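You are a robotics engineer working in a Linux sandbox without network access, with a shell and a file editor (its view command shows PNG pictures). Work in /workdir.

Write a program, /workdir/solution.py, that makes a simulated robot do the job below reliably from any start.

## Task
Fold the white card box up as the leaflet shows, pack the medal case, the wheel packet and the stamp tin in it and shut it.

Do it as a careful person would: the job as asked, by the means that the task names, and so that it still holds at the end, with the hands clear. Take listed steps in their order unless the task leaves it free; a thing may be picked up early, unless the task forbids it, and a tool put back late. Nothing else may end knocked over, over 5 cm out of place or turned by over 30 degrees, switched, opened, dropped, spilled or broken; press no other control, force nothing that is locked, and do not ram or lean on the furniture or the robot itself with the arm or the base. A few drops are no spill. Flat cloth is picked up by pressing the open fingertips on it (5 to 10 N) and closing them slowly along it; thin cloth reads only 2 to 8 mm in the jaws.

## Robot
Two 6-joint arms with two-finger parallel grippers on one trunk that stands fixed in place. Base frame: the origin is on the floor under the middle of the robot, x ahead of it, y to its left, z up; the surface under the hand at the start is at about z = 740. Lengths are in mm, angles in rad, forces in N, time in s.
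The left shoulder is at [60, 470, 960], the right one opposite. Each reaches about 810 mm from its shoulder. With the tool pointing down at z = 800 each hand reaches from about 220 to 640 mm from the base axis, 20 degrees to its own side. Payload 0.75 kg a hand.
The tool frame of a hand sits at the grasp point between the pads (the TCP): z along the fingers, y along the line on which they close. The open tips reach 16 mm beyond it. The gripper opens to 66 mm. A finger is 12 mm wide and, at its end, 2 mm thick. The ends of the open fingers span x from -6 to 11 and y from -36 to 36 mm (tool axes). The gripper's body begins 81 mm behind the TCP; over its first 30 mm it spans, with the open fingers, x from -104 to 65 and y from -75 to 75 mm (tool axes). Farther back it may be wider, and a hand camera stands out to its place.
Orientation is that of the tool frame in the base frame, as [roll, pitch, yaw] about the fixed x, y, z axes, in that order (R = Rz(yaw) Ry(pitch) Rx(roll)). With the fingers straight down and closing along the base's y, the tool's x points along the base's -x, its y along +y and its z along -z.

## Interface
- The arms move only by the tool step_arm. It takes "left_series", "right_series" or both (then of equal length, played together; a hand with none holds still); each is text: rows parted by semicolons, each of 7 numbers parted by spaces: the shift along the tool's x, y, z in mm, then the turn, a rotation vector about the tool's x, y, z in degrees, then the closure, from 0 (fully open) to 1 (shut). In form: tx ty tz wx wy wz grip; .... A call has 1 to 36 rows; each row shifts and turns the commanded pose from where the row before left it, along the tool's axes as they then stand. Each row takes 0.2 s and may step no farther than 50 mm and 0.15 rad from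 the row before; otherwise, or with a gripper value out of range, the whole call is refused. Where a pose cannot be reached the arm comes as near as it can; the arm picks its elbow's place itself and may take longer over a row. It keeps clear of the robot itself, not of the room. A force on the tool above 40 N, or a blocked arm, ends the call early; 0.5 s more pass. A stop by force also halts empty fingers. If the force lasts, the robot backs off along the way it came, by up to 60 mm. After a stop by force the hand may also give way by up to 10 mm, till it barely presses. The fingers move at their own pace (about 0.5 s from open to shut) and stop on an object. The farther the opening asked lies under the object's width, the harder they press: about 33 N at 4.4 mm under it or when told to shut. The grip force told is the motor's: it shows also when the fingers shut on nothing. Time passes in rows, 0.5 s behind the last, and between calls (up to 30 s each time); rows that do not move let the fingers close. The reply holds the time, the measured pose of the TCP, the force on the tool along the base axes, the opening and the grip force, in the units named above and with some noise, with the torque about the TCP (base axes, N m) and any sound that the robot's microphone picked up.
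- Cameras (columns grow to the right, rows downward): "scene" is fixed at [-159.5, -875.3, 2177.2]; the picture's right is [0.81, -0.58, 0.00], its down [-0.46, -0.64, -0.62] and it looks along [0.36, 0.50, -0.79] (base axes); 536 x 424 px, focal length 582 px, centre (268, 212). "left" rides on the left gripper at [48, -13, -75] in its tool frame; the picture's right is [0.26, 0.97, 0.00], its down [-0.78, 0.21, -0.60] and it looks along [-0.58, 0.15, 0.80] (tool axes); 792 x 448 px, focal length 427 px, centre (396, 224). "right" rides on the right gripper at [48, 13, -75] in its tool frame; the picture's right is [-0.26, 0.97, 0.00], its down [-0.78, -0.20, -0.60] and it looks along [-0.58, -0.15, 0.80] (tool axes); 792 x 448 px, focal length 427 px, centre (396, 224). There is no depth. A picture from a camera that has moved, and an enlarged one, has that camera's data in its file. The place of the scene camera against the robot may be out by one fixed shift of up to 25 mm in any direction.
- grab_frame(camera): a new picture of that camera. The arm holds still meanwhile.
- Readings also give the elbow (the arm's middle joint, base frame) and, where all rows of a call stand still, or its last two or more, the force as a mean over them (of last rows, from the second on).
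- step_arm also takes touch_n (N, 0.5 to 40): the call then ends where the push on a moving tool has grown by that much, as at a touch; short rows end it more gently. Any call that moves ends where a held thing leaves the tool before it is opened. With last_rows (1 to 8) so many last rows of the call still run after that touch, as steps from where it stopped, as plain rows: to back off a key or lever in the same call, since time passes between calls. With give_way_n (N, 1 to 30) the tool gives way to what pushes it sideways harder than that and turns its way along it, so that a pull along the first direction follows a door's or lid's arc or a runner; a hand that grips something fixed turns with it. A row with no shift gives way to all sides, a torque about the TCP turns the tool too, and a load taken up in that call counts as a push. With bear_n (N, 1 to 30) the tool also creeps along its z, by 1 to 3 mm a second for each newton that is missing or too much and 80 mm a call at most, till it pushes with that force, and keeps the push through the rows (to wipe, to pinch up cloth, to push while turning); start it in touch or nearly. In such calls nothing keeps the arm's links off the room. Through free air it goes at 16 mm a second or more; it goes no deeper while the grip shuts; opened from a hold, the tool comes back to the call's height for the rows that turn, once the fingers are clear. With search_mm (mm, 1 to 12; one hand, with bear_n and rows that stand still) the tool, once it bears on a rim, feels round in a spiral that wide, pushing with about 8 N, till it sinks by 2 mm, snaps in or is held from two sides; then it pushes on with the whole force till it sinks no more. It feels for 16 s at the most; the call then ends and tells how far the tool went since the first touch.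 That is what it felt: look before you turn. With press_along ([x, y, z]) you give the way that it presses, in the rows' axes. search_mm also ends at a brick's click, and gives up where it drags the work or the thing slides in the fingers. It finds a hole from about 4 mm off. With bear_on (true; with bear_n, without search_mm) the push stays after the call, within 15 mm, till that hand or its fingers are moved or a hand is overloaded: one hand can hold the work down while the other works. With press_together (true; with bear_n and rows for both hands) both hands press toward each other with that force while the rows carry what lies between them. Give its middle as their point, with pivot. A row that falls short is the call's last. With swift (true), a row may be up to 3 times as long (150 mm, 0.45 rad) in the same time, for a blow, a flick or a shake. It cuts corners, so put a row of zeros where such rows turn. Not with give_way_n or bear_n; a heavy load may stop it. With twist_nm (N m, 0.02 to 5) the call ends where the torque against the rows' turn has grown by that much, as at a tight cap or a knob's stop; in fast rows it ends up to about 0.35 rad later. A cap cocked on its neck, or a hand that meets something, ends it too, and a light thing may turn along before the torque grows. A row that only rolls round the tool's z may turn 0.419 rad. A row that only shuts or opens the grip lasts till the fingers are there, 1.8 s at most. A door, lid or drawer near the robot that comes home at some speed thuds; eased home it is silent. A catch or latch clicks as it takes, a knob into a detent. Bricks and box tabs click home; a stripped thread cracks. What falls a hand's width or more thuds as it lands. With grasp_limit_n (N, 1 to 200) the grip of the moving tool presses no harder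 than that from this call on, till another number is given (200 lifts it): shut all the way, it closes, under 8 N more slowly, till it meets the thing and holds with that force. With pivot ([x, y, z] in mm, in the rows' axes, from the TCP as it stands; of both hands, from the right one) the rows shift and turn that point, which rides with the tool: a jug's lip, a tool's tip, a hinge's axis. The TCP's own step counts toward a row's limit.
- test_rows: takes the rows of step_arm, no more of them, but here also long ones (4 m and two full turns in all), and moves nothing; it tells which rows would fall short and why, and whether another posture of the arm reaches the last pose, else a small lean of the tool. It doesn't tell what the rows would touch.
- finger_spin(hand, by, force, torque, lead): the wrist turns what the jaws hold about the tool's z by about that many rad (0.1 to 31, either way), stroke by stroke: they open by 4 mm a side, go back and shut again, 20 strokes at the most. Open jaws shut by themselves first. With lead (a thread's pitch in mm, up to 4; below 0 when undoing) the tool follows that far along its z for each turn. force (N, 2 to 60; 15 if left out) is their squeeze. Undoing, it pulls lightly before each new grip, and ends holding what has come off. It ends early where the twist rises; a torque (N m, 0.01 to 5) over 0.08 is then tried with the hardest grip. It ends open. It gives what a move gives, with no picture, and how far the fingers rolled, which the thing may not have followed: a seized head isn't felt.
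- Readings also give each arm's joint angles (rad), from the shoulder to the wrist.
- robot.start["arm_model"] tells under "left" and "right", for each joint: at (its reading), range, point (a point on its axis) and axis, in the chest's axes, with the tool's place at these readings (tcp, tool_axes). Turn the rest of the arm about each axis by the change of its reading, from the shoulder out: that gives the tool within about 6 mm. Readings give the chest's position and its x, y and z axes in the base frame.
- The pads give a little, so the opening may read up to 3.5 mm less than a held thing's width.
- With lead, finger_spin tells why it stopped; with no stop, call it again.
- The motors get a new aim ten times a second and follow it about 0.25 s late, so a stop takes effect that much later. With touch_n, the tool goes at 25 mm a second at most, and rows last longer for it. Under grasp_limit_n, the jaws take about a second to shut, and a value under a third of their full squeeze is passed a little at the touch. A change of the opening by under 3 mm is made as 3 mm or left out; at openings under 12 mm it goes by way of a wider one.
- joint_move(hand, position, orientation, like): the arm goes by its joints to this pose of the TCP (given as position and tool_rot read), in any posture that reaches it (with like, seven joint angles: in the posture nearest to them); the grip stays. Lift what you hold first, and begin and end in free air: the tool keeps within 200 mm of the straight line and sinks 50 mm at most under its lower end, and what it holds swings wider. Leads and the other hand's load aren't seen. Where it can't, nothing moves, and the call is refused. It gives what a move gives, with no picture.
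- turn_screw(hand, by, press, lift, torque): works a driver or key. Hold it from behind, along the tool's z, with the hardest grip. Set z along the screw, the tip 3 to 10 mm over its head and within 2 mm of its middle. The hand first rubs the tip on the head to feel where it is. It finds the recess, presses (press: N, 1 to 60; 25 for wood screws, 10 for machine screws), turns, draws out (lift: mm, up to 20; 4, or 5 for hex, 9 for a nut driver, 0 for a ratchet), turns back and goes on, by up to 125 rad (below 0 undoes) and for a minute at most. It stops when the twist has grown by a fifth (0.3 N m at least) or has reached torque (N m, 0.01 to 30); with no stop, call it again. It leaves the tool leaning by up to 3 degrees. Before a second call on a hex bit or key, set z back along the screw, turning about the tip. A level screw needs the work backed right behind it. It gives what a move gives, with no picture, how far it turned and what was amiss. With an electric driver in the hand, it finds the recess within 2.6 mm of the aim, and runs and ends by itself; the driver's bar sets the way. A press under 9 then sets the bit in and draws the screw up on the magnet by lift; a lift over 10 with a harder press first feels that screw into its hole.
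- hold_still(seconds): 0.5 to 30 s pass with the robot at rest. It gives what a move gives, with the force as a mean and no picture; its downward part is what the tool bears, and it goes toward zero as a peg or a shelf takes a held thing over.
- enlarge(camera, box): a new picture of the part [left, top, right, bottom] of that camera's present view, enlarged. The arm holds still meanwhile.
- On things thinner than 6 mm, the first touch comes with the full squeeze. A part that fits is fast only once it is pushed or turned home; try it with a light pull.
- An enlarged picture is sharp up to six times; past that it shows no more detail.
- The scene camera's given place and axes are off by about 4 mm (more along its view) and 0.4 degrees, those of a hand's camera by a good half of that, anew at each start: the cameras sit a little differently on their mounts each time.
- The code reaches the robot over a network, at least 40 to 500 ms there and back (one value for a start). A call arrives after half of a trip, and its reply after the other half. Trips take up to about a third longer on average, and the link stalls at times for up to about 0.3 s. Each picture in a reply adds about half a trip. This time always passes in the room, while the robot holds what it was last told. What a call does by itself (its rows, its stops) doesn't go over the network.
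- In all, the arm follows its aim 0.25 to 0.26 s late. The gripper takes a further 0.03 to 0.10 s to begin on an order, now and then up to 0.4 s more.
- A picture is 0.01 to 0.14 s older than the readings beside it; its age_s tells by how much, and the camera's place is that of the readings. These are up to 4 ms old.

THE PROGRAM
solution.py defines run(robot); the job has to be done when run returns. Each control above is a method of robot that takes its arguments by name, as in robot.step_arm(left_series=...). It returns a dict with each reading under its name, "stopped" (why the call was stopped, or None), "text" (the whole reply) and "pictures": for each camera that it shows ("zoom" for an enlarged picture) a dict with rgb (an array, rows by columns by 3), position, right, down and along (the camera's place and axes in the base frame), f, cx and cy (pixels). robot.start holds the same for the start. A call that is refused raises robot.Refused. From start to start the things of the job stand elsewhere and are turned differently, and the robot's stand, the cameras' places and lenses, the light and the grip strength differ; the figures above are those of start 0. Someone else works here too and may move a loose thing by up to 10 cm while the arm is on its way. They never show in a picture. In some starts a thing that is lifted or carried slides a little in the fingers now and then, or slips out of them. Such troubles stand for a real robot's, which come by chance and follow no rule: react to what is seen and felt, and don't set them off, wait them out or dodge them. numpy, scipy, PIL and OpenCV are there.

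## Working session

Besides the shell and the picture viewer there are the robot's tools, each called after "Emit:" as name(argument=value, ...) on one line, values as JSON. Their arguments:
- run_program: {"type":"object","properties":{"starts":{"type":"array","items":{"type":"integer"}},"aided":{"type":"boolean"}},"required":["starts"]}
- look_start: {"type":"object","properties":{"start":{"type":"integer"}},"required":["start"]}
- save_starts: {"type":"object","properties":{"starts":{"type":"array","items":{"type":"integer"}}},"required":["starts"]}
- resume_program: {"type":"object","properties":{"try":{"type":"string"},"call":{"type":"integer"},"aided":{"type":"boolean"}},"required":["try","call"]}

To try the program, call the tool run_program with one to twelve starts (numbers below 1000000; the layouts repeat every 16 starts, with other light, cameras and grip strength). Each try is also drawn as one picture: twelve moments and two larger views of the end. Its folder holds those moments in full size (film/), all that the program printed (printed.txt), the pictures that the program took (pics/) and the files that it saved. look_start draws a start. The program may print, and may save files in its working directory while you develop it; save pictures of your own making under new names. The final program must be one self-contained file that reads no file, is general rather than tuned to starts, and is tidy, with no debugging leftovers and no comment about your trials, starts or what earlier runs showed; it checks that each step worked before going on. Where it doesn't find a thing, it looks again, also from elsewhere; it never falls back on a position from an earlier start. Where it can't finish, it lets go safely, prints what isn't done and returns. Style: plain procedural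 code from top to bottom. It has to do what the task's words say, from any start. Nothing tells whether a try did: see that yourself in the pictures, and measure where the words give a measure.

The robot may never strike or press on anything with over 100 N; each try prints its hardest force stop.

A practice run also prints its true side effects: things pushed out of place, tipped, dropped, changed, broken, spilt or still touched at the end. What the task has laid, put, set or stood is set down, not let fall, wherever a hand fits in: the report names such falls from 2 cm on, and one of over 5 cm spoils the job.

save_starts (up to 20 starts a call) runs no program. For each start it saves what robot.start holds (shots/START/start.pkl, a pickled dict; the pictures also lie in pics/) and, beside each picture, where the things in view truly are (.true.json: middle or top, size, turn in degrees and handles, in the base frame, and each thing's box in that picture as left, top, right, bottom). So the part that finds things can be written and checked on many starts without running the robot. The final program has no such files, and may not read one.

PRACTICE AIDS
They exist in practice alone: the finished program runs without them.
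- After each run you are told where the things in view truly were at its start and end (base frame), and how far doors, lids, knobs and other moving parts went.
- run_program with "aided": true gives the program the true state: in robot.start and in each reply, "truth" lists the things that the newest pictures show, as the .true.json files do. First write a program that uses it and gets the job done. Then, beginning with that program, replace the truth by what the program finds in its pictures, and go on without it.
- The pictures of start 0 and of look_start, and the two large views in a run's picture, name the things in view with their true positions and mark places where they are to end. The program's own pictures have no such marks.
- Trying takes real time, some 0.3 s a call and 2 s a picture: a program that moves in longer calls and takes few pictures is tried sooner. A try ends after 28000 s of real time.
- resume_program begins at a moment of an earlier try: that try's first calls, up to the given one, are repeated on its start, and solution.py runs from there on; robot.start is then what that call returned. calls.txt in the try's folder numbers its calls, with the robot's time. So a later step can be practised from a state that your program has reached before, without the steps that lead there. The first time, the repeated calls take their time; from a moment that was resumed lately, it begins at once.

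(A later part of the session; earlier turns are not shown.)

```bash
cd /workdir; W=250 tool/br.sh 078 4; awk '/^#13 /,/^#14 /' runs/078_start4/log.txt | cut -c1-150 | grep -v ' 251\]' | head -40
```

```text
=== 4

#13 lock the front wall t=1153 [c7] > s+=88 s-=88 fe+=87 fe-=87 f=54 t=62 i=55 x=385 y=-83 [c7] !stop t=1246 row 3 (right hand): the held thing left the tool > x=388 y=-79
#14 fold the wings up t=1272 [c6] > l=26 w+=63
#15 fold the wings up t=1330 > x=407 y=-16 [c5 from 14] > w-=63
#16 fold the flap t=1416 [c1] > fl=59
#17 fold the wings in t=1481 [c3] > f=51 l=11 [c3] > l=5 w+=92
#18 fold the wings in t=1612 [c3] > w-=90
#19 raise the back wall t=1686 > x=383 y=54 yaw=-12 [c27 from inf] > b=40 l=12 fl=51
#20 shift_box t=1791 > y=-48 yaw=-0 [c13 from 22]
#21 pack the wheel packet t=1829 
#22 pack the stamp tin t=1871 
#23 pack the medal case t=1911 (medal case off [-3. 1. -3.]) > s+=84 s-=83 fe+=82 f=40
#24 shut the lid t=1956 > s+=88 s-=87 fe+=90 fe-=96 f=47 b=53 l=56 fl=-6 y=-52<run_path>.Failure: could not shut the lidend t=2031 real 2523

#13 lock the front wall t=1153 
 [c7]
    1156 l[0 35 116] e[-1 1 -1] 8.8 | be-=96 be+=93 s-=82 s+=82 fe-=95 fe+=92 l=22 f=30 t=71
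    1159 l[0 35 20] e[-4 -2 0] 8.8 |
    1161 l[0 35 9] e[0 -2 -1] 8.6 |
    1166 r[3 -128 109] e[-3 -1 -1] 66.1 |
    1170 r[3 -98 39] e[-1 -1 -1] 66.1 | f=26
    1171 r[4 -91 47] e[1 0 0] 66.1 | f=36
    1172 r[4 -88 52] e[1 -1 -2] 66.1 | f=41
    1174 r[4 -83 56] e[1 -2 -2] 66.1 | f=51
    1175 r[3 -77 60] e[0 -2 -1] 66.1 | f=62
    1176 r[4 -71 62] e[0 -2 0] 66.1 | f=72
    1177 r[4 -66 61] e[1 1 3] 66.1 | t=69 f=86 fe+=96
    1178 r[3 -62 59] e[0 0 1] 66.1 | t=66 f=89 fe+=100 fe-=100
    1179 r[3 -63 53] e[-1 1 0] 66.1 | t=64 f=92 fe+=103 fe-=103
    1180 r[3 -64 45] e[-1 1 1] 54.2 | i=2
    1182 r[3 -63 41] e[2 1 4] 51.5 | t=66 i=10
    1183 r[4 -62 37] e[3 1 6] 48.8 | t=70 i=16 s-=85 s+=85
    1185 r[4 -63 32] e[3 1 4] 42.7 | t=88 s-=92 s+=92
    1187 r[4 -65 27] e[4 1 4] 38.2 | t=77 i=41 fe+=101 fe-=101
    1188 r[4 -67 24] e[3 1 -3] 32.9 | i=39 t=99 fe+=93 fe-=93
    1189 r[3 -67 24] e[3 -4 -4] 20.5 | i=59 f=90 fe+=91
    1192 r[3 -75 20] e[-3 5 1] 27.0 | i=51 fe-=90 fe+=90
    1194 r[4 -79 17] e[-3 5 1] 30.1 | i=60
    1195 r[3 -79 17] e[-2 -1 2] 13.0 | i=111 t=69 s-=90 s+=90 dx=2
    1198 r[3 -77 17] e[-2 -1 1] 8.3 |
    1199 r[3 -75 20] e[0 0 2] 28.4 | i=98 t=73
    1202 r[4 -75 100] e[-2 -1 -2] 34.4 |
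    1206 l[0 35 119] e[-1 0 0] 8.8 | i=55 t=62 f=54 fe-=87 fe+=87 s-=88 s+=88
  > s+=88 s-=88 fe+=87 fe-=87 f=54 t=62 i=55 x=385 y=-83 unseen be+
 [c7]
    1217 l[0 41 116] e[2 4 -2] 7.6 | dx=0
    1220 l[0 41 20] e[1 1 -1] 7.6 |
    1222 l[0 41 9] e[1 0 -1] 7.6 F23 |
    1227 r[3 -120 123] e[-2 1 -1] 66.1 |
    1231 r[4 -90 53] e[-1 -1 0] 66.1 |
    1232 r[3 -83 56] e[2 1 2] 66.1 | f=58 fe+=90 fe-=91
    1234 r[3 -77 60] e[1 0 0] 66.1 | f=66 fe+=93 fe-=95
    1235 r[3 -71 62] e[1 -1 0] 66.1 | t=59 i=52 f=74 fe+=95 fe-=100
    1236 r[4 -66 61] e[1 -1 0] 66.1 | t=56 f=83 fe-=106 s+=86
```

```bash
cd /workdir; for r in 046 047 048 049 050; do echo == $r; tail -n 14 runs/${r}_*/printed.txt | cut -c1-200; done; awk '/^#13 /,/^#14 /' runs/078_start4/log.txt | cut -c1-150 | grep -v ' 251\]' | sed -n 41,62p
```

```text
== 046
97/70/-1 79/77/144/132 [ 2.7  7.7 23.6]
-25 99/70/-1 77/76/143/139 [ 2.3 10.5 25.1] 53.6/0N [-15  -9  17]
-10 101/70/-1 75/75/146/146 [ 2.6 11.8 24.5] 49.2/0N [-9 -7 17]
5 101/69/-2 74/74/147/147 [ 2.6 13.1 25.3] 46.8/0N [-9 -7 22]
20 103/69/-4 72/72/150/150 [ 2.5 14.8 26.2] 43.2/0N [-16 -10  28]
35 109/88/-3 65/64/163/163 [ 2.6 19.4 24.1] 35.6/0N [-11  -7  27]
48 112/89/-3 60/60/163/163 [ 2.5 23.  24. ] 31.8/0N [-12  -5  25]
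saved d 677.4
116/114/-2 55/55/172/171 [ 2.6 20.4 15.5] 13.0/0N [ 8  5 20]
115/114/-3 55/55/172/171 [ 2.3 28.3 20.9] 12.4/0N
75/144/6 [-1.2 12.5  1.9] 0.0/22N
saved e 684.5
== 047
  File "<frozen runpy>", line 203, in _run_module_as_main
  File "<frozen runpy>", line 88, in _run_code
  File "solution.py", line 988, in run
    pinch_side(P,1); pinch_side(P,-1); save('a')
    ~~~~~~~~~~^^^^^
  File "solution.py", line 975, in pinch_side
    go(P,pose(o,100,36,-6)); move(P,pose(o,60,36,-6)); trim(P)
    ~~^^^^^^^^^^^^^^^^^^^^^
  File "solution.py", line 840, in go
    q=inverse(hand,pose[0],pose[1]); assert q is not None,('unreachable',hand,pose[0])
                                            ^^^^^^^^^^^^^
AssertionError: ('unreachable', 'right', array([519.22, -18.11, 854.73]))
== 048
    93/67/1 84/82/123/110 [ 6.   0.3 17. ] [ 0.5  3.8 -7.9]
saved c 752.7
    101/66/0 73/73/148/146 63.2/0N [ 5.5  6.8 20.9] [ 1.4  4.5 -7.7]
    103/65/0 71/71/149/149 55.6/0N [ 5.2 10.1 23.1] [  1.7   4.2 -11.8]
    106/64/0 67/67/151/150 50.4/0N [ 5.2 11.3 21.9] [  1.7   3.6 -11.9]
    107/64/0 66/65/151/150 45.8/0N [ 4.7 11.9 22.2] [  1.6   3.1 -11.9]
    109/64/0 63/63/152/151 41.2/0N [ 5.1 13.5 22.7] [  2.    3.1 -11.8]
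    111/64/0 60/59/152/152 37.0/0N [ 4.9 16.2 23.2] [  2.    2.9 -11.8]
    114/63/0 56/55/155/154 32.8/0N [ 4.6 19.6 23.3] [  1.9   2.5 -11.8]
saved d 763.3
124/63/0 42/42/158/157 [ 4.2 16.8 17.5] 12.8/0N [-3 -1 24]
125/63/0 38/38/153/153 [ 0.7 26.4 22.4] 12.8/0N
127/72/-1 [ 2.3 23.  21.5] 0.0/23N
saved e 770.8
== 049
    91/66/1 84/82/100/106 [ 1.9 -1.3  4.8] [-2.   3.7  3.1]
saved c 760.2
    91/66/1 84/82/100/106 66.0/0N [ 0.9 -1.8  1.6] [-1.2  4.6  1.1]
    91/66/1 84/82/100/106 54.8/1N [-0.2 -1.8 -0.6] [-0.6  5.3  0.2]
    91/68/10 85/83/100/107 52.4/1N [ 2.1 -1.6  1.6] [-0.1  5.8  0. ]
    91/80/7 88/87/100/108 48.8/2N [ 2.4 -1.4  2.9] [-0.2  6.  -0.5]
    91/88/11 90/92/100/108 43.6/3N [ 2.6 -1.5  3.9] [-0.1  6.4 -1.6]
    91/87/15 90/92/100/107 41.2/12N [3.4 0.5 9.4] [ 0.2  7.  -3.2]
    91/72/44 90/92/101/104 37.2/15N [3.6 1.4 9.8] [ 1.5  8.  -7.3]
saved d 771.2
90/98/58 91/91/90/90 [ 5.4 -7.4 -1.2] 18.8/27N [ -8 -14  15]
90/98/58 91/91/90/90 [5.1 0.9 4.5] 19.2/28N
90/98/58 [5.1 0.7 4.6] 19.0/27N
saved e 778.5
== 050
shut 91/70/102 91/90/92/92 [  4.1 -79.7  18.1] 17.2/23N [ 4  3 12] 0
-8 90/72/108 91/90/90/90 [  4.5 -81.2  17.8] 9.6/20N [13  8  1] 0
-2 90/72/108 91/90/90/90 [  4.4 -80.5  17.4] 8.4/29N [12  6  0] 0
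4 90/72/108 91/90/90/90 [  4.4 -80.4  17.3] 8.6/30N [11  5  1] 0
10 90/71/108 91/90/90/90 [  4.6 -79.5  16.9] 10.6/30N [13  5  2] 0
  !t=793 heard: click, click
open 89/83/96 90/89/90/90 [  3.9 -75.5  19.6] 27.6/0N [-12  -7   3] 0
back 89/83/96 90/89/90/90 [  2.  -80.2  13.1] 30.6/0N [-12 -10   3] 0
shut 90/84/97 90/89/90/90 [  3.  -82.7  13.5] 12.8/30N [-10  -7   4] 0
-8 90/84/97 90/89/90/90 [  3.  -81.1  13.1] 9.4/30N [14  8 -1] 0
-2 90/84/97 90/89/90/90 [  3.3 -81.   12.9] 8.4/30N [15  8 -3] 0
4 90/84/97 90/89/90/90 [  3.1 -80.7  12.9] 8.6/30N [13  7 -2] 0
10 89/82/97 90/89/90/90 [  3.1 -79.5  12.7] 10.6/30N [14  6 -4] 0
saved e 803.5
    1237 r[4 -62 59] e[1 -2 -1] 66.1 | f=86 fe-=109
    1238 r[4 -63 53] e[-1 0 0] 66.1 | f=91 fe-=99 s-=86
    1239 r[3 -64 45] e[-1 0 1] 54.2 |
    1240 r[3 -63 41] e[0 0 0] 51.5 |
    1242 r[4 -62 37] e[0 1 2] 49.0 | fe-=97
    1243 r[3 -63 32] e[1 0 0] 42.7 | i=59
    1245 r[3 -65 27] e[1 0 0] 37.1 | i=71 fe-=94
   !stop t=1246 stopped in row 3 (right hand): the held thing left the tool; the commanded pose is now the measured one
    1247 r[4 -67 24] e[2 -1 0] 31.5 | i=74 t=68 f=88 fe+=90 fe-=90
    1248 r[3 -67 24] e[3 -4 0] 15.7 | t=80 i=86 f=90 s-=88 s+=88 dx=2 dy=3
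    1251 r[3 -75 20] e[2 7 10] 28.1 | t=75 i=69 f=87
    1253 r[4 -79 17] e[2 7 7] 31.1 | i=79 t=78
    1254 r[3 -79 17] e[3 3 8] 11.5 | t=69 i=111 f=90
    1257 r[4 -77 17] e[3 3 8] 8.3 |
    1258 r[3 -75 20] e[4 4 9] 28.3 | t=74 i=96 f=89
    1260 r[3 -75 100] e[1 4 9] 34.2 |
    1265 l[0 41 119] e[3 -2 13] 7.6 | i=56 t=60 f=53 fe+=87 fe-=87 s+=86 s-=86
  > x=388 y=-79 unseen be+
#14 fold the wings up t=1272 
```

```bash
cd /workdir/tool; cat > t.py <<'EOF'
from ed import *
sub("""            state['command'] = {hand: read_pose(hand) for hand in HANDS}
            paths = {hand: paths.get(hand, [])[count:] or [row_now(hand)] for hand in HANDS}
            continue
""","""            for hand in series:
                q = paths[hand][:max(1, count - 1)][-1][0]
                state['command'][hand] = forward(hand, q - joint_error(q, state['errors'][hand]))
            paths, state['adrift'] = {hand: paths[hand][count:] or [row_now(hand)] for hand in series}, True
            continue
""")
sub("""        state['reply'], stopped = reply, reply['stopped']
""","""        state['reply'], stopped = reply, reply['stopped']
        state['clicked'] |= 'click' in reply['text']
""")
sub("push={}, holder=None,","push={}, holder=None,\n                 clicked=False,")
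sub("""    for _ in range(3):
        move(hand, astride(-75, 20, 0, 28), step=3, loose=True)
        move(hand, astride(-79, 17, -14, 30, 2), step=3, loose=True)
        move(hand, astride(-79, 17, -14, 0, 2), loose=True)
        move(hand, astride(-79, 17, -8, 0, 2), astride(-77.5, 17, -2, 0, 2), astride(-77, 17, 1, 0, 2), step=2, loose=True)
        flat = 5 < jaws(hand) < 10
        if flat:
            break
    move(hand, astride(-75, 20, 0, 28), step=3, loose=True)
""","""    state['clicked'] = False
    move(hand, astride(-75, 20, 0, 28), step=3, loose=True)
    for tilt in (-12, -16, -20):
        move(hand, astride(-79, 17, -14, 30, 2), step=3, loose=True)
        move(hand, astride(-79, 17, -14, 0, 2), loose=True)
        # Rocking the squeezing hand upright lifts the tabs over the base; rocking it back draws them into the slots.
        move(hand, astride(-79, 17, -8, 0, 2), astride(-77.5, 17, -2, 0, 2), astride(-77, 17, 2, 0, 2), step=2, loose=True)
        for each in (-3, -7, tilt):
            move(hand, astride(-78 + 0.25 * each, 17, each, 0, 8), step=2, loose=True)
        move(hand, astride(-75, 20, 0, 28), step=3, loose=True)
        if state['clicked']:
            break
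""")
EOF
python3 t.py; sed -i "s/state.setdefault('wheel side',1);/state.setdefault('clicked',False);/" dbg.py; ./mk.py cheat=True from=77:4:13 stop=14; awk '/^#17 /,/^#18 /' ../runs/078_start4/log.txt | cut -c1-150 | grep -v ' 251\]' | head -20;  awk '/^#24 /,/^#25 /' ../runs/078_start4/log.txt | cut -c1-150 | grep -v ' 251\]' | head -17
```

```text
resume 077_start4 ['400', '1152.9', 's', 'hold_still'] 1152.9
#17 fold the wings in t=1481 
 [c3]
    1484 r[4 8 112] e[-2 1 1] 56.0 |
    1488 r[4 8 16] e[-2 1 0] 56.0 |
    1490 r[4 8 5] e[-1 0 0] 56.0 F23 |
    1493 l[123 214 125] e[4 3 4] 0.0 |
    1496 l[123 214 65] e[6 2 4] 0.0 |
    1503 l[57 225 20] e[-4 -2 -2] 0.0 | w+=66 l=9
    1536 l[115 209 138] e[1 1 1] 0.0 |
    1540 r[4 8 115] e[1 0 1] 56.0 |
  > f=51 l=11 unseen be+
 [c3]
    1551 r[4 8 112] e[0 0 2] 56.0 |
    1554 r[4 8 16] e[1 0 2] 56.0 |
    1556 r[4 8 5] e[0 -1 0] 56.0 F23 |
    1559 l[156 193 86] e[0 0 0] 0.0 |
    1561 l[156 193 26] e[1 -1 3] 0.0 |
    1570 l[56 190 19] e[1 2 3] 0.0 | w+=152 l=0 dy=1
    1603 l[126 186 108] e[0 1 1] 0.0 | w+=92
    1607 r[4 8 115] e[0 0 1] 56.0 |
#24 shut the lid t=1956 
    1960 r[4 -132 90] e[2 2 4] 0.0 |
    1962 r[3 -94 42] e[5 1 8] 0.0 | t=61 fe-=87 dy=3
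    1963 r[4 -85 42] e[6 0 7] 0.0 | t=68 f=45 fe+=94 fe-=98 s+=89 s-=88 dy=6 dyaw=2
    1969 l[4 269 86] e[3 -3 2] 66.1 | i=52 t=70
    1973 l[4 176 36] e[3 -3 2] 66.1 |
    1977 l[3 117 69] e[0 -1 1] 66.1 | l=27 b=70
    1980 l[3 75 67] e[-3 0 -3] 66.1 r[4 -85 42] e[7 2 7] 0.0 | b=91 l=34 fe+=96 fe-=100 dy=8
    1982 l[3 61 54] e[3 7 -4] 66.1 | l=61 be+=94
    1984 l[3 61 54] e[3 5 -2] 66.1 r[4 -110 56] e[0 0 0] 0.0 | f=39 fe+=87 fe-=95 s-=85 dy=5
    1985 l[4 59 49] e[3 4 -1] 66.1 | l=66
    1989 l[4 59 49] e[-1 -3 2] 66.1 r[4 -72 56] e[-1 0 -2] 0.0 | fl=98 t=67 f=50 l=63 be+=100 fe+=93 fe-=105 be-=96 dx=-3 dy=-4
    1990 l[4 57 40] e[2 -5 11] 66.1 F25 | fl=106 be+=102 fe+=95 fe-=106 be-=98 dx=-1 dy=-9
    1992 l[4 57 40] e[2 -4 6] 66.1 r[4 -97 70] e[0 -4 -4] 0.0 | fl=58 i=54 b=89 f=47 be+=93 l=72 be-=97 fe+=89 fe-=99
    1994 l[4 57 31] e[2 -3 12] 66.1 F30 | fl=40 l=77
    2021 l[3 104 95] e[-1 0 2] 66.1 r[4 -131 119] e[-1 1 -2] 0.0 | l=56 b=53 t=64 i=56 be+=89 be-=88 fl=-6 s-=87 dy=-3
  > s+=88 s-=87 fe+=90 fe-=96 f=47 b=53 l=56 fl=-6 y=-52 unseen be+ be-
```

Emit:
resume_program(try="077_start4", call=400, aided=true)

```text
start 4: the program ran to its end; ended at 1218 s after 36 calls; force stops 0; side effects: none; picture: runs/079_start4/film.png
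truly, at the start (base frame, mm): white card box middle [408.0, 31.0, 741.0], turned 29.0 degrees; medal case middle [399.0, -229.0, 750.0], turned -80.0 degrees; white card box inside top [407.0, 32.0, 743.0], turned 29.0 degrees; wheel packet middle [389.0, 464.0, 750.0], turned -15.0 degrees; stamp tin middle [528.0, -261.0, 749.0], turned 75.0 degrees; white card box back wall middle [357.0, 123.0, 741.0], turned to -0.0 degrees (shut 90.0, open 0.0); white card box lid middle [308.0, 211.0, 741.0], turned to -0.0 degrees (shut 90.0, open 0.0); white card box left back ear middle [260.0, 69.0, 741.0], turned to 0.0 degrees (shut 90.0, open 0.0); white card box left front ear middle [363.0, -117.0, 741.0], turned to -0.0 degrees (shut 90.0, open 0.0); white card box left lid wing middle [219.0, 165.0, 741.0], turned to 0.0 degrees (shut 90.0, open 0.0); white card box right back ear middle [454.0, 176.0, 741.0], turned to 0.0 degrees (shut 90.0, open 0.0); white card box left side middle [311.0, -23.0, 741.0], turned to 0.0 degrees (shut 90.0, open 0.0); white card box right lid wing middle [395.0, 262.0, 741.0], turned to 0.0 degrees (shut 90.0, open 0.0); white card box lid flap middle [262.0, 295.0, 741.0], turned to 0.0 degrees (shut 90.0, open 0.0); white card box front wall middle [459.0, -62.0, 741.0], turned to -0.0 degrees (shut 90.0, open 0.0); white card box wall top middle [472.0, -86.0, 741.0], turned to -0.0 degrees (shut 90.0, open 0.0)
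truly, at the end (base frame, mm): white card box middle [384.0, -78.0, 742.0], turned 1.0 degrees; medal case middle [399.0, -436.0, 750.0], turned -88.0 degrees; white card box inside top [384.0, -76.0, 743.0], turned 1.0 degrees; wheel packet middle [389.0, 464.0, 750.0], turned -15.0 degrees; stamp tin middle [562.0, -392.0, 749.0], turned 2.0 degrees; white card box lid flap middle [380.0, 211.0, 808.0], turned to 0.5 degrees (shut 90.0, open 0.0); white card box wall top middle [385.0, -157.0, 790.0], turned to 81.5 degrees (shut 90.0, open 0.0); white card box lid middle [381.0, 122.0, 771.0], turned to 22.6 degrees (shut 90.0, open 0.0); white card box left lid wing middle [281.0, 124.0, 772.0], turned to 1.0 degrees (shut 90.0, open 0.0); white card box left front ear middle [328.0, -157.0, 765.0], turned to 89.6 degrees (shut 90.0, open 0.0); white card box front wall middle [385.0, -160.0, 766.0], turned to 89.5 degrees (shut 90.0, open 0.0); white card box inner wall middle [385.0, -153.0, 767.0], turned to 97.6 degrees (shut 90.0, open 0.0); white card box right lid wing middle [482.0, 126.0, 772.0], turned to 0.1 degrees (shut 90.0, open 0.0); white card box right front ear middle [442.0, -156.0, 765.0], turned to 89.6 degrees (shut 90.0, open 0.0); white card box left side middle [298.0, -79.0, 766.0], turned to 90.2 degrees (shut 90.0, open 0.0); white card box left back ear middle [323.0, -4.0, 765.0], turned to 96.4 degrees (shut 90.0, open 0.0)
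truly, parts that move: white card box back wall turns from 90 (shut) to 0 (open) degrees: -0 at the start, -0 to -0 on the way, -0 at the end; white card box lid turns from 90 (shut) to 0 (open) degrees: -0 at the start, -0 to 22.6 on the way, 22.6 at the end; white card box left back ear turns from 90 (shut) to 0 (open) degrees: 0 at the start, 0 to 96.4 on the way, 96.4 at the end; white card box left front ear turns from 90 (shut) to 0 (open) degrees: -0 at the start, -0 to 104.3 on the way, 89.6 at the end; white card box left lid wing turns from 90 (shut) to 0 (open) degrees: 0 at the start, 0 to 1 on the way, 1 at the end; white card box right back ear turns from 90 (shut) to 0 (open) degrees: 0 at the start, 0 to 92.9 on the way, 92.9 at the end; white card box left side turns from 90 (shut) to 0 (open) degrees: 0 at the start, 0 to 91.7 on the way, 90.2 at the end; white card box right lid wing turns from 90 (shut) to 0 (open) degrees: 0 at the start, 0 to 0.1 on the way, 0.1 at the end
```

```bash
cd /workdir; cut -c1-150 runs/079_start4/log.txt | grep -v ' 251\]' | sed -n '17,60p'
```

```text
    1182 r[3 -63 41] e[2 0 4] 51.3 | t=66 i=10 fe+=104
    1183 r[4 -62 37] e[3 1 7] 49.0 | i=18 fe-=104 s-=85 s+=85
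    1184 r[4 -63 32] e[4 1 5] 43.7 F24 | t=76 i=26 s-=89 s+=89
    1186 r[4 -65 27] e[5 1 4] 38.0 | t=80 i=39 fe+=100 fe-=100 s-=92 s+=92
    1187 r[4 -67 24] e[4 1 -1] 32.9 | t=99 fe+=93 fe-=93
    1188 r[3 -67 24] e[4 -5 -3] 20.0 | i=58
    1192 r[3 -75 20] e[-2 4 1] 29.3 | i=51 f=89 fe+=90 fe-=90
    1194 r[4 -79 17] e[-2 5 1] 29.3 | i=60
    1194 r[3 -79 17] e[0 -1 2] 12.6 | i=110 t=70 dx=2
    1197 r[3 -77 17] e[0 -1 1] 8.3 | s-=90
    1199 r[3 -79 17] e[0 1 1] 8.5 | i=106 t=74
   !t=1200 heard: click, click
    1200 r[3 -80 17] e[0 1 1] 9.2 | i=101 t=80
    1201 r[4 -81 17] e[0 1 0] 11.0 |
    1203 r[3 -75 20] e[-1 -1 0] 28.1 | i=98 t=82
    1206 r[4 -75 100] e[-2 -1 -1] 34.0 |
    1210 l[0 35 119] e[-1 0 -1] 8.8 |
  > s+=91 s-=90 fe-=90 f=90 t=82 i=98 x=386 y=-83 unseen be+
halt
end t=1218 real 100
```

```bash
cd /workdir/tool; grep -o '\[c[^]]*plans[^]]*\]' ../runs/078_start4/brief.txt; cat > t.py <<'EOF'
from ed import *
sub("""    now, lid = state['folds']['flap'], state['folds']['lid']
    top = 108 + 8 * attempt if now < 62 else 25
    course = [{}, {'lid': min(lid, 12), 'flap': top}]
""","""    top = 108 + 8 * attempt if state['folds']['flap'] < 62 else 25
    course = [{}, {'back': 0, 'lid': 7, 'flap': top}]
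""")
sub("[{'lid': lid, 'flap': 62}]","[{'flap': 62}]")
sub("for y in (205, 190, 225)]","for y in (195, 182, 210)]")
sub("""        for each in (-3, -7, tilt):
            move(hand, astride(-78 + 0.25 * each, 17, each, 0, 8), step=2, loose=True)
""","""        move(hand, *[astride(-78 + 0.25 * each, 17, each, 0, 8) for each in (-3, -7, tilt)], step=1.5, loose=True)
""")
EOF
python3 t.py; ./mk.py cheat=True from=77:4:13
```

```text
[c5 from 14, 5 plans 22s]
[c27 from inf, 242 plans 32s]
[c13 from 22, 81 plans 59s]
resume 077_start4 ['400', '1152.9', 's', 'hold_still'] 1152.9
```

Emit:
resume_program(try="077_start4", call=400, aided=true)

```text
start 4: the program ran to its end; ended at 1897 s after 252 calls; force stops 0; side effects: none; picture: runs/080_start4/film.png
truly, at the start (base frame, mm): white card box middle [408.0, 31.0, 741.0], turned 29.0 degrees; medal case middle [399.0, -229.0, 750.0], turned -80.0 degrees; white card box inside top [407.0, 32.0, 743.0], turned 29.0 degrees; wheel packet middle [389.0, 464.0, 750.0], turned -15.0 degrees; stamp tin middle [528.0, -261.0, 749.0], turned 75.0 degrees; white card box back wall middle [357.0, 123.0, 741.0], turned to -0.0 degrees (shut 90.0, open 0.0); white card box lid middle [308.0, 211.0, 741.0], turned to -0.0 degrees (shut 90.0, open 0.0); white card box left back ear middle [260.0, 69.0, 741.0], turned to 0.0 degrees (shut 90.0, open 0.0); white card box left front ear middle [363.0, -117.0, 741.0], turned to -0.0 degrees (shut 90.0, open 0.0); white card box left lid wing middle [219.0, 165.0, 741.0], turned to 0.0 degrees (shut 90.0, open 0.0); white card box right back ear middle [454.0, 176.0, 741.0], turned to 0.0 degrees (shut 90.0, open 0.0); white card box left side middle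 [311.0, -23.0, 741.0], turned to 0.0 degrees (shut 90.0, open 0.0); white card box right lid wing middle [395.0, 262.0, 741.0], turned to 0.0 degrees (shut 90.0, open 0.0); white card box lid flap middle [262.0, 295.0, 741.0], turned to 0.0 degrees (shut 90.0, open 0.0); white card box front wall middle [459.0, -62.0, 741.0], turned to -0.0 degrees (shut 90.0, open 0.0); white card box wall top middle [472.0, -86.0, 741.0], turned to -0.0 degrees (shut 90.0, open 0.0)
truly, at the end (base frame, mm): white card box wall top middle [411.0, -98.0, 790.0], turned to 81.5 degrees (shut 90.0, open 0.0); white card box front wall middle [411.0, -101.0, 766.0], turned to 89.5 degrees (shut 90.0, open 0.0); white card box inner wall middle [411.0, -94.0, 767.0], turned to 97.6 degrees (shut 90.0, open 0.0)
truly, parts that move: white card box back wall turns from 90 (shut) to 0 (open) degrees: -0 at the start, -1 to 90.6 on the way, 87.5 at the end; white card box lid turns from 90 (shut) to 0 (open) degrees: -0 at the start, -0 to 94.9 on the way, 94.9 at the end; white card box left back ear turns from 90 (shut) to 0 (open) degrees: 0 at the start, 0 to 96.4 on the way, 89.4 at the end; white card box left front ear turns from 90 (shut) to 0 (open) degrees: -0 at the start, -0 to 103.6 on the way, 89.6 at the end; white card box left lid wing turns from 90 (shut) to 0 (open) degrees: 0 at the start, 0 to 153.4 on the way, 91.1 at the end; white card box right back ear turns from 90 (shut) to 0 (open) degrees: 0 at the start, 0 to 92.9 on the way, 89.4 at the end; white card box left side turns from 90 (shut) to 0 (open) degrees: 0 at the start, 0 to 91.7 on the way, 90.1 at the end; white card box right lid wing turns from 90 (shut) to 0 (open) degrees: 0 at the start, 0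 to 151.7 on the way, 90.3 at the end
```

```bash
cd /workdir; W=250 tool/br.sh 080 4; awk '/shut the lid/,/^#25 /' runs/080_start4/log.txt | cut -c1-150 | grep -v ' 251\]' | head -20
```

```text
=== 4

#13 lock the front wall t=1153 [c7] !t=1200 heard: click, click > s+=91 s-=90 fe-=90 f=90 t=81 i=98 x=385 y=-83
#14 fold the wings up t=1217 [c6] > l=29 w+=63
#15 fold the wings up t=1274 > x=410 y=-15 [c5 from 14] > w-=63
#16 fold the flap t=1359 [c1] > l=13 fl=60
#17 fold the wings in t=1425 [c3] > l=5 w+=91
#18 fold the wings in t=1494 [c3] > w-=92
#19 raise the back wall t=1565 > x=385 y=55 yaw=-12 [c10 from inf] > b=39 l=16 fl=51
#20 shift_box t=1667 > x=410 y=-16 yaw=0 [c7 from 24]
#21 pack the wheel packet t=1692 
#22 pack the stamp tin t=1732 
#23 pack the medal case t=1770 > 
#24 shut the lid t=1814 > be-=89 b=88 l=95 fl=85 y=-25end t=1897 real 914

#24 shut the lid t=1814 
    1818 r[4 -132 90] e[1 -1 0] 0.0 |
    1820 r[3 -94 42] e[1 0 1] 0.0 |
    1821 r[3 -85 42] e[0 -1 0] 0.0 |
    1827 l[3 269 86] e[4 -1 2] 66.1 |
    1831 l[3 176 36] e[3 -3 4] 66.1 |
    1835 l[3 117 69] e[1 1 0] 66.1 | l=26 b=66
    1838 l[3 75 67] e[-3 -2 -3] 66.1 r[3 -85 42] e[0 1 -1] 0.0 | b=88 l=34
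    1840 l[3 61 54] e[-3 0 -2] 66.1 | b=91 l=59 be-=92
    1842 l[4 61 54] e[-2 0 -2] 66.1 r[3 -110 56] e[1 0 -1] 0.0 |
    1844 l[3 59 49] e[1 2 1] 66.1 | l=64
    1847 l[3 59 49] e[-1 -4 5] 66.1 r[4 -72 56] e[-1 -1 -2] 0.0 | fl=95 l=58 dy=-9
    1848 l[3 57 40] e[-2 -4 4] 66.1 | fl=113 l=72
    1851 l[3 57 40] e[-2 -1 -3] 66.1 r[4 -97 70] e[0 1 0] 0.0 | b=87 fl=91 be+=89 l=85 be-=89
    1852 l[4 57 31] e[-3 0 -2] 66.1 | b=90 fl=88 l=92
    1879 l[3 104 95] e[-1 1 -1] 66.1 r[3 -131 119] e[-1 -2 -1] 0.0 | b=88 fl=85 l=95
  > be-=89 b=88 l=95 fl=85 y=-25 unseen be+ w+
    1893 l[-69 477 254] e[-2 0 0] 66.1 | dy=0
    1897 r[-90 -423 254] e[-2 1 0] 65.9 |
end t=1897 real 914
```

```bash
cd /workdir; python3 -c "
import cv2,glob
im=cv2.imread('runs/080_start4/film.png'); print(im.shape); print(sorted(glob.glob('runs/080_start4/film/*')))
h=im.shape[0]; cv2.imwrite('pics/s.png',cv2.resize(im[int(h*.55):],None,fx=.6,fy=.6,interpolation=cv2.INTER_AREA))"
```

```text
(1000, 1280, 3)
['runs/080_start4/film/00_1152s.png', 'runs/080_start4/film/01_1216s.png', 'runs/080_start4/film/02_1281s.png', 'runs/080_start4/film/03_1349s.png', 'runs/080_start4/film/04_1422s.png', 'runs/080_start4/film/05_1502s.png', 'runs/080_start4/film/06_1502s.png', 'runs/080_start4/film/07_1583s.png', 'runs/080_start4/film/08_1667s.png', 'runs/080_start4/film/09_1759s.png', 'runs/080_start4/film/10_1852s.png', 'runs/080_start4/film/11_1897s.png']
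```

View /workdir/pics/s.png

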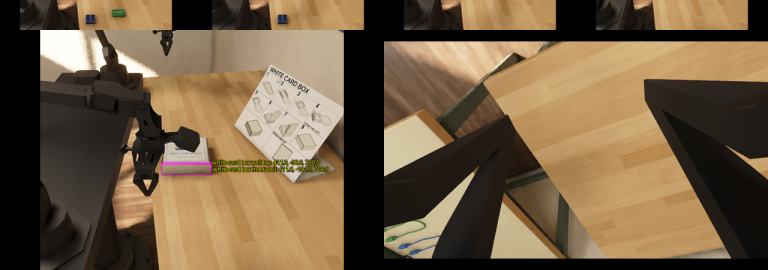

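```bash
cd /workdir/tool; ls ../runs/0[78]*/look_* | wc -l; ls ../runs/080_start4/ | grep look | tr '\n' ' ';  cat > t2.py <<'EOF'
from vis import *
import glob
ims=[]
for f,k in ((sorted(glob.glob('/workdir/runs/077_start10/look_*'))[17],(0,1)),(sorted(glob.glob('/workdir/runs/080_start4/look_*'))[-2],(0,1))):
    d=pickle.load(open(f,'rb')); print(f,{k:round(v) for k,v in d['folds'].items()}); ims.append(np.hstack([unslim(d['views'][i])['raw'][:,60:730] for i in k]))
out(np.vstack(ims))
EOF
python3 t2.py
```

```text
492
look_1217.pkl look_1274.pkl look_1297.pkl look_1359.pkl look_1425.pkl look_1493.pkl look_1565.pkl look_1589.pkl look_1666.pkl look_1691.pkl look_1813.pkl look_1889.pkl /workdir/runs/077_start10/look_1060.pkl {'flap': 1, 'wing-': 0, 'lid': 24, 'front ear-': 98, 'inner': 0, 'top': 0, 'front': 0, 'front ear+': 93, 'wing+': 1, 'back ear-': 94, 'side-': 82, 'tilt': 0, 'side+': 83, 'back': -1}
/workdir/runs/080_start4/look_1813.pkl {'flap': 51, 'wing-': 92, 'lid': 16, 'wing+': 91, 'top': 81, 'front ear-': 90, 'front': 90, 'inner': 98, 'front ear+': 90, 'back': 38, 'side-': 90, 'tilt': 0, 'side+': 91}
```

View /workdir/pics/s.png

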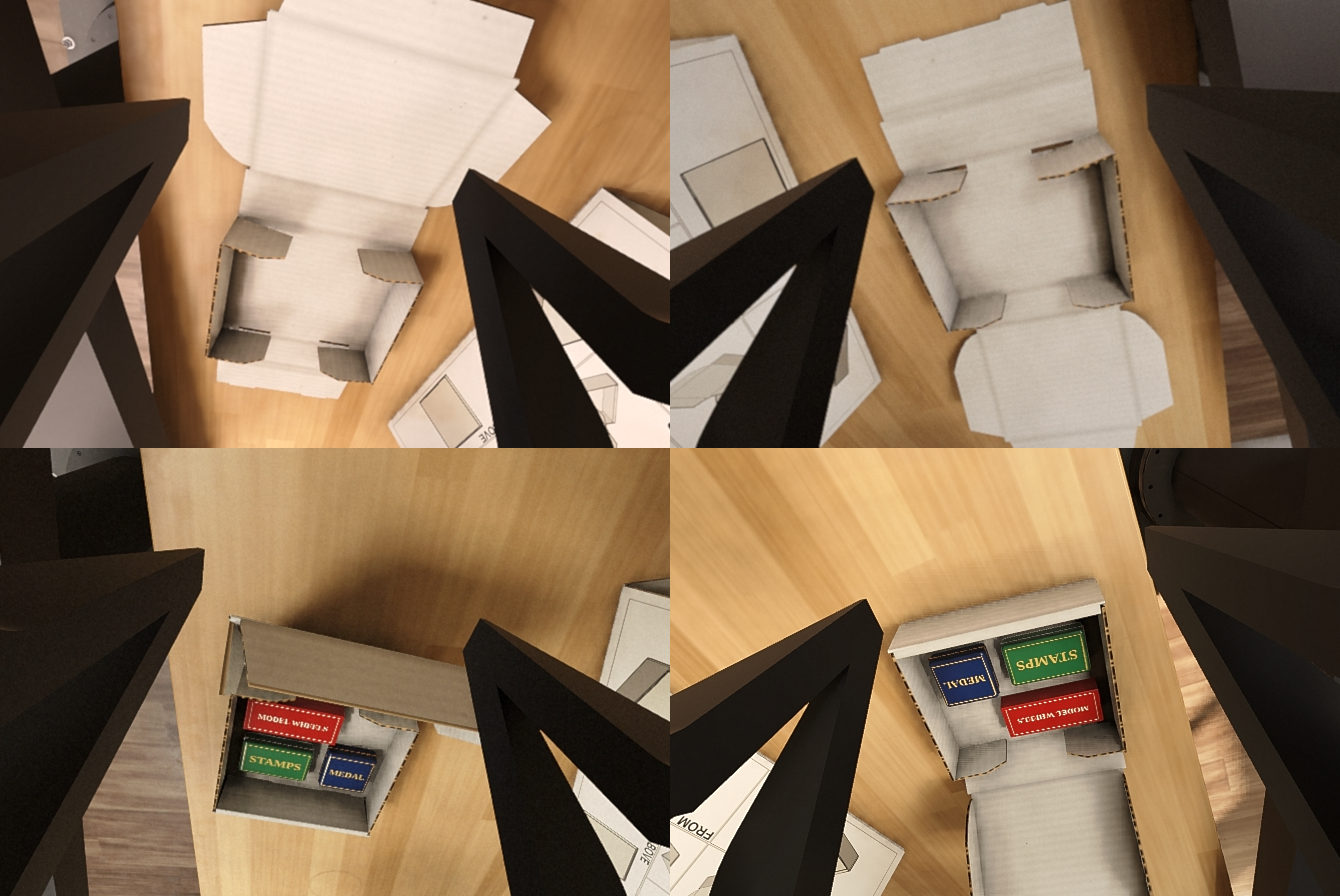

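```bash
cd /workdir/tool; cat > t.py <<'EOF'
from ed import *
sub('''panel, place, outward normal, whether cut, whether beside a slit."""''','''panel, place, outward normal, crease (0 where cut), whether beside a slit."""''')
sub("""    joined = np.any([within(p[3], place + normal) for p in PANELS.values()], axis=0)
    slit = np.any([within(p[3], place + 6 * normal) for p in PANELS.values()], axis=0)
    cut = ~joined | within(SLOT, np.c_[np.abs((place + normal)[:, 0]), (place + normal)[:, 1]])
    return rows[:, 0].astype(int), place, normal, cut, slit
""","""    panel, beside = rows[:, 0].astype(int), panel_at(place + normal)
    cut = (beside < 0) | within(SLOT, np.c_[np.abs((place + normal)[:, 0]), (place + normal)[:, 1]])
    return panel, place, normal, np.where(cut, 0, np.maximum(panel, beside)), panel_at(place + 6 * normal) >= 0
""")
sub("""EDGE_PANEL, EDGE_PLACE, EDGE_NORMAL, EDGE_CUT, EDGE_SLIT = edge_samples()
""","""EDGE_PANEL, EDGE_PLACE, EDGE_NORMAL, EDGE_CREASE, EDGE_SLIT = edge_samples()
EDGE_CUT = EDGE_CREASE == 0
PANEL_MAP = panel_at(np.moveaxis(np.mgrid[-330:330, -330:330], 0, -1) + 0.5)
""")
fn('''
def panel_at(points):
    """The number of the panel at each point of the flat blank; -1 where there is none."""
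    return np.max([np.where(within(panel[3], points), k, -1) for k, panel in enumerate(PANELS.values())], axis=0)
''',after='within')
sub("""    state['leaflet'] = find_leaflet(views)
""","""    state['sight'] = {hand: past_fingers([view for view in views if view['name'] == hand]) for hand in HANDS}
    state['leaflet'] = find_leaflet(views)
""")
open('/workdir/src/d_shape.py','w').write('''

# ---------------------------------------------------------------- seeing how the box is folded
# A shape is the box's x, y and yaw (degrees) and the angles of FOLDS; that of 'top' stands for top and inner together.

FOLDS = {'tilt': (0, 30), 'back': (-6, 96), 'lid': (0, 110), 'front': (0, 110), 'top': (0, 182), 'side+': (0, 125),
         'side-': (0, 125), 'wing+': (0, 125), 'wing-': (0, 125), 'flap': (-10, 125),
         **{name: (-6, 130) for name in NAMES if 'ear' in name}}


def past_fingers(views):
    """The part of a hand camera's picture that its own open fingers leave free."""
    free = cv2.morphologyEx((sum(view['clear'] for view in views) > 1).astype('f4'), cv2.MORPH_OPEN, np.ones((15, 15)))
    return cv2.erode(free, np.ones((9, 9)))


def read_clues(view):
    """A view's camera, its edges (strength and direction), and at half size where it shows card and where table."""
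    camera, rgb, sight = view_camera(view), view['rgb'], state['sight'][view['name']].copy()
    body = body_now(other_hand(view['name']))
    depths = (body[:, :3] - camera[0]) @ camera[1][:, 2]
    for (u, v), radius, depth in zip(project(camera, body[:, :3]), body[:, 3] + 4, depths):
        if depth > 80:
            cv2.circle(sight, (int(u), int(v)), int(camera[2] * radius / depth), 0, -1)
    goods = cv2.morphologyEx(sum(coloured(view, *each) for each in COLOURS.values()), cv2.MORPH_OPEN, np.ones((5, 5)))
    sight[cv2.dilate(cv2.morphologyEx(goods, cv2.MORPH_CLOSE, np.ones((21, 21))), np.ones((7, 7))) > 0] = 0
    du, dv = (cv2.Sobel(np.log(rgb[..., ::2] + 15), -1, 1 - k, k) / 8 for k in (0, 1))
    uu, vv, uv = (du * du).sum(2), (dv * dv).sum(2), (du * dv).sum(2)
    edges = np.dstack([uu + vv, uu - vv, 2 * uv]) / (uu + vv + 0.05 ** 2)[..., None] - [0.5, 0, 0]
    ratio = (rgb[..., 2] + 5) / (rgb[..., 0] + 5)
    wood = np.median(np.append(ratio[coloured(view, 32, 12, 0.4) * view['clear'] * sight > 0], 0.45))
    card = np.interp(ratio - wood, (0.04, 0.12, 0.22), (-1, 0, 1)) * sight * (rgb.max(2) > 45)
    return camera, (edges * sight[..., None]).astype('f4'), card[::2, ::2].astype('f4')


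def unfold(shape):
    """The box's place and its folds for a shape."""
    folds = dict(zip(FOLDS, shape[3:]))
    folds['inner'] = 0.85 * max(0, folds['top'] - 70)
    folds['top'] -= folds['inner']
    return vec(*shape[:2], wrap(np.radians(shape[2]))), folds


def edge_match(camera, edges, Q, t, angles):
    """The length (pixels) of the panels' edges in sight that the picture bears out, less some for those it does not."""
    eyes = np.einsum('pi,pij->pj', camera[0] - t, Q)
    toward = eyes[EDGE_PANEL] - EDGE_PLACE
    face, facing = np.sign(toward[:, 2]), (toward * EDGE_NORMAL).sum(1) / np.linalg.norm(toward, axis=1)
    weight = np.r_[np.where(EDGE_CUT, 1, (face < 0) * np.clip(angles[EDGE_CREASE] / 60, 0, 1)), EDGE_CUT * facing]
    used = np.flatnonzero(weight > 0.1)
    k = used % len(face)
    frames, local = Q[EDGE_PANEL[k]], EDGE_PLACE[k] + np.outer(np.r_[face, -face][used], CARD / 2 * UP)
    points = np.einsum('nij,nj->ni', frames, local) + t[EDGE_PANEL[k]]
    ends = (points[None] - t[:, None]) @ Q
    p, n = np.nonzero(ends[..., 2] * np.sign(eyes[:, 2:]) < -1)
    crossing = ends[p, n] + (eyes[p] - ends[p, n]) * (ends[p, n, 2] / (ends[p, n, 2] - eyes[p, 2]))[:, None]
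    weight = weight[used]
    weight[n[PANEL_MAP[tuple(np.clip(crossing[:, :2] + 330, 0, 659).astype(int).T)] == p]] = 0
    uv = project(camera, points)
    u, v = (project(camera, points + frames[..., 0] * EDGE_NORMAL[k, 1:2] - frames[..., 1] * EDGE_NORMAL[k, :1]) - uv).T
    strength, a, b = sample(edges, uv[None])[0].T
    length = np.hypot(u, v) + 1e-9
    return 2 * weight @ ((strength + (a * (v * v - u * u) - 2 * b * u * v) / length ** 2) * np.minimum(length, 1.2))


def shape_match(shape, clues):
    """How well pictures bear a shape out, by its edges and by the area that it covers."""
    box, folds = unfold(shape)
    R, origin = box_frame(box)
    Q, t = (np.array(each) for each in zip(*panel_frames(folds).values()))
    Q, t, total = R @ Q, t @ R.T + origin, 0.0
    corners = [panel[3] @ Q[k, :, :2].T + t[k] for k, panel in enumerate(PANELS.values())]
    for camera, edges, card in clues:
        covered = np.zeros(card.shape, 'u1')
        for each in corners:
            fill(covered, project(camera, each) / 2)
        total += 0.3 * card[covered.view(bool)].sum() + edge_match(camera, edges, Q, t, vec(0, *map(folds.get, NAMES[1:])))
    return total - 20 * max(0, TABLE - 2 - min(each[:, 2].min() for each in corners))


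def fit_box(views):
    """Set the box's place and folds to what these views show, staying with what was expected where they show nothing."""
    folds = {**state['folds'], 'top': state['folds']['top'] + state['folds']['inner']}
    low, high = np.array([(-np.inf, np.inf)] * 3 + list(FOLDS.values())).T
    high[3] *= folds['tilt'] > 0
    shape = expected = np.clip([*state['box'][:2], np.degrees(state['box'][2]), *map(folds.get, FOLDS)], low, high)
    sharp = [read_clues(view) for view in views]
    soft = [(camera, 1.5 * cv2.GaussianBlur(edges, (0, 0), 2), card) for camera, edges, card in sharp]
    way = dict(zip(['x', 'y', 'yaw', *FOLDS], np.eye(len(shape))))
    ways = np.array([way['x'], way['y'], 0.4 * way['yaw'], 0.4 * way['tilt'], 0.4 * (way['tilt'] + way['lid']),
                     0.4 * way['back'], 0.4 * way['lid'], way['back'] - 1.3 * way['lid'], way['back'] - way['lid'],
                     0.4 * way['lid'] - 1.6 * way['flap'], way['front'] - 2 * way['top'], *list(way.values())[6:]])

    def score(each):
        if np.any(each < low) or np.any(each > high):
            return -np.inf
        return shape_match(each, clues) - 3 * np.log1p(np.abs(each - expected)[3:] / 5).sum()

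    for clues, sizes in ((soft, (8, 4, 2)), (soft, (4, 2)), (sharp, (2, 1, 0.5))):
        shape = climb(score, climb(score, shape, ways[:3], sizes), ways, sizes[1:])
        for k in range(4, len(shape) if clues is soft else 0):
            shape = max([shape] + [shape + (angle - shape[k]) * np.eye(len(shape))[k]
                                   for angle in np.arange(low[k], high[k], 4)], key=score)
    state['box'], state['folds'] = unfold(shape)
''')
EOF
python3 t.py; ./mk.py lib; cat > ev.py <<'EOF'
"""ev.py STRIDE [glob]: fit_box on saved looks -> /tmp/ev.pkl, prints failures"""
import os; os.environ['OMP_NUM_THREADS']=os.environ['OPENBLAS_NUM_THREADS']='1'
from vis import *
import glob,sys,time,lib,functools
cv2.setNumThreads(1)
AB={n:''.join(w[0] for w in n.rstrip('+-').split())+n[len(n.rstrip('+-')):] for n in NAMES+['tilt']}; AB.update(flap='fl',tilt='T')
@functools.cache
def sight(d):
    f=d+'/survey.pkl'
    if not os.path.exists(f): f=sorted(glob.glob('/workdir/runs/*_'+d.split('_')[-1]+'/survey.pkl'))[-1]
    vs=[unslim(v) for v in pickle.load(open(f,'rb'))['views']]
    return {h:past_fingers([v for v in vs if v['name']==h]) for h in HANDS}
def load(f):
    d=pickle.load(open(f,'rb')); state.update({k:d[k] for k in('errors','goods','leaflet','holder','aim','opening','way')},box=d['prior'][0],folds=dict(d['prior'][1]),sight=sight(os.path.dirname(f)),locked=d.get('locked',False))
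    return d,[unslim(v) for v in d['views']]
def summed(f): return {**{k:v for k,v in f.items() if k not in('top','inner')},**({'top':f['top']+f['inner']} if 'top' in f and 'inner' in f else {})}
def one(f):
    d,vs=load(f); t=time.time(); fit_box(vs); return f,d['box'],summed(d['folds']),state['box'],summed(state['folds']),summed(d['prior'][1]),time.time()-t
def line(r,tol=5):
    f,b,T,B,F,P,t=r; s=['%s %.0f>%.0f(%.0f)'%(AB[n],P[n],F[n],T[n]) for n in T if abs(T[n]-F[n])>tol]
    if b is not None:
        e=B-b; e[2]=57*wrap(e[2])
        if np.abs(e[:2]).max()>3.5 or abs(e[2])>1.3: s.append('box%s'%np.round(e).astype(int))
    return ' '.join(s)
if __name__=='__main__':
    import multiprocessing as mp
    fs=sorted(f for g in (sys.argv[2:] or ['0[78]*/look_*']) for f in glob.glob('/workdir/runs/'+g)); fs=[f for f in fs if '/075' not in f][::int(sys.argv[1])]
    R=mp.Pool(2).map(one,fs,4); pickle.dump(R,open('/tmp/ev.pkl','wb'))
    bad=[(r[0][14:-4].replace('start','').replace('look_',''),line(r)) for r in R if line(r)]
    for b in bad[:int(os.environ.get('N',30))]: print(*b)
    print(len(bad),'of',len(R),'time %.1f'%np.mean([r[-1] for r in R]))
    print(*['%s %.1f±%.1f'%(AB[n],np.median(e),np.percentile(np.abs(e-np.median(e)),90)) for n in FOLDS for e in [np.array([r[4][n]-r[2][n] for r in R if n in r[2] and (r[2][n]>5 or n=='back')] or [0])]],sep='; ')
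EOF
python3 ev.py 7
```

```text
076_1/0674 s- 0>8(0)
076_1/1560 f 90>47(52)
076_1/1990 fl 62>55(62)
076_1/2449 fl 37>2(50) w- 89>96(89) l 14>0(21) w+ 87>100(87) b 45>56(31)
076_10/0287 s+ 0>7(0)
076_12/0647 l 21>15(21)
076_12/2522 f 90>46(52)
076_3/1194 f 90>46(52)
076_8/0574 fl 0>8(0) s- 82>100(82)
076_8/1537 fl 62>68(62) f 52>46(52)
076_9/2601 f 51>45(51)
076_9/2990 f 50>43(50)
077_10/0574 l 22>18(23) b -2>4(-1)
077_10/1361 l 22>18(23)
077_12/1730 w- 88>100(87)
077_3/0569 fl 0>6(0) l 22>16(22) s- 82>96(82) b -4>3(-2)
077_4/0479 s- 0>6(0)
077_4/1224 l 22>16(22) fe- 95>38(96) f 90>88(54) be- 96>90(96) b -1>5(-1) t 180>182(37)
078_4/1214 l 22>15(23) s- 82>96(88) be- 96>83(96) b -1>6(-1)
078_4/1612 s- 86>96(86) be- 96>0(96)
079_4/1217 be- 96>90(96)
080_4/1565 s- 90>96(90) be- 96>91(96) t 179>152(179)
22 of 68 time 2.5
T -1.6±1.1; b 1.8±3.0; l -1.9±3.6; f -2.2±3.7; t -0.1±1.9; s+ -0.0±1.5; s- 0.0±4.9; w+ 0.2±3.3; w- 1.1±4.6; fl 0.2±6.7; fe+ 0.0±2.1; fe- 0.0±2.7; be+ 0.5±2.4; be- -0.5±5.5
```

```bash
cd /workdir/tool; cat > ov.py <<'EOF'
"""ov.py 076_8/0574 ...: overlays (fit red, truth green); MODE=card|edges"""
from ev import *
rows=[]
for a in sys.argv[1:]:
    r,t=a.split('/'); f='/workdir/runs/%s/look_%s.pkl'%(r.replace('_','_start'),t); d,vs=load(f); fit_box(vs); row=[]
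    T={**state['folds'],**d['folds']}; B=d['box'] if d['box'] is not None else state['box']; clues=[read_clues(v) for v in vs]
    def sh(b,f): f=summed(f); return vec(b[0],b[1],np.degrees(b[2]),*map(f.get,FOLDS))
    ref=climb(lambda s:shape_match(s,clues),sh(B,T),np.eye(17)[:3]*[[1],[1],[.4]],(1,.5))
    print(a,'fit %.0f true %.0f'%(shape_match(sh(state['box'],state['folds']),clues),shape_match(ref,clues)),(ref-sh(B,T))[:3])
    for v,c in zip(vs,clues):
        m=os.environ.get('MODE'); im=v['raw'].copy()
        if m=='card': im=cv2.resize(np.dstack([c[2]*100+128]*3),im.shape[1::-1]).astype('u1')
        if m=='edges': im=np.dstack([c[1][...,0]*240+128]*3).astype('u1')
        S=float(os.environ.get('S',1)); im=cv2.resize(im,None,fx=S,fy=S); P=[]
        for b,fo,col in ((unfold(ref)[0],T,(0,255,0)),(state['box'],state['folds'],(255,0,0))):
            R,o=box_frame(b)
            for n,(Q,t) in panel_frames(fo).items():
                uv=(project(c[0],(PANELS[n][3]@Q[:,:2].T+t)@R.T+o)+.5)*S-.5; P.append(uv)
                if not m: cv2.polylines(im,[np.round(uv*16).astype('i4')],True,col,1,cv2.LINE_AA,4)
        x=int(np.clip(np.median(np.vstack(P)[:,0])-190*S,0,im.shape[1]-380*S)); row.append(im[:,x:x+int(380*S)])
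    rows.append(np.hstack((row*2)[:2]))
out(np.hstack(rows) if len(rows)<3 else np.vstack([np.hstack(rows[:2]),np.hstack(rows[2:])]))
EOF
python3 ov.py 076_8/0574 077_4/1224
```

```text
076_8/0574 fit 15387 true 15223 [ 0. -1.  0.]
077_4/1224 fit 12846 true 13680 [0.  1.5 0. ]
```

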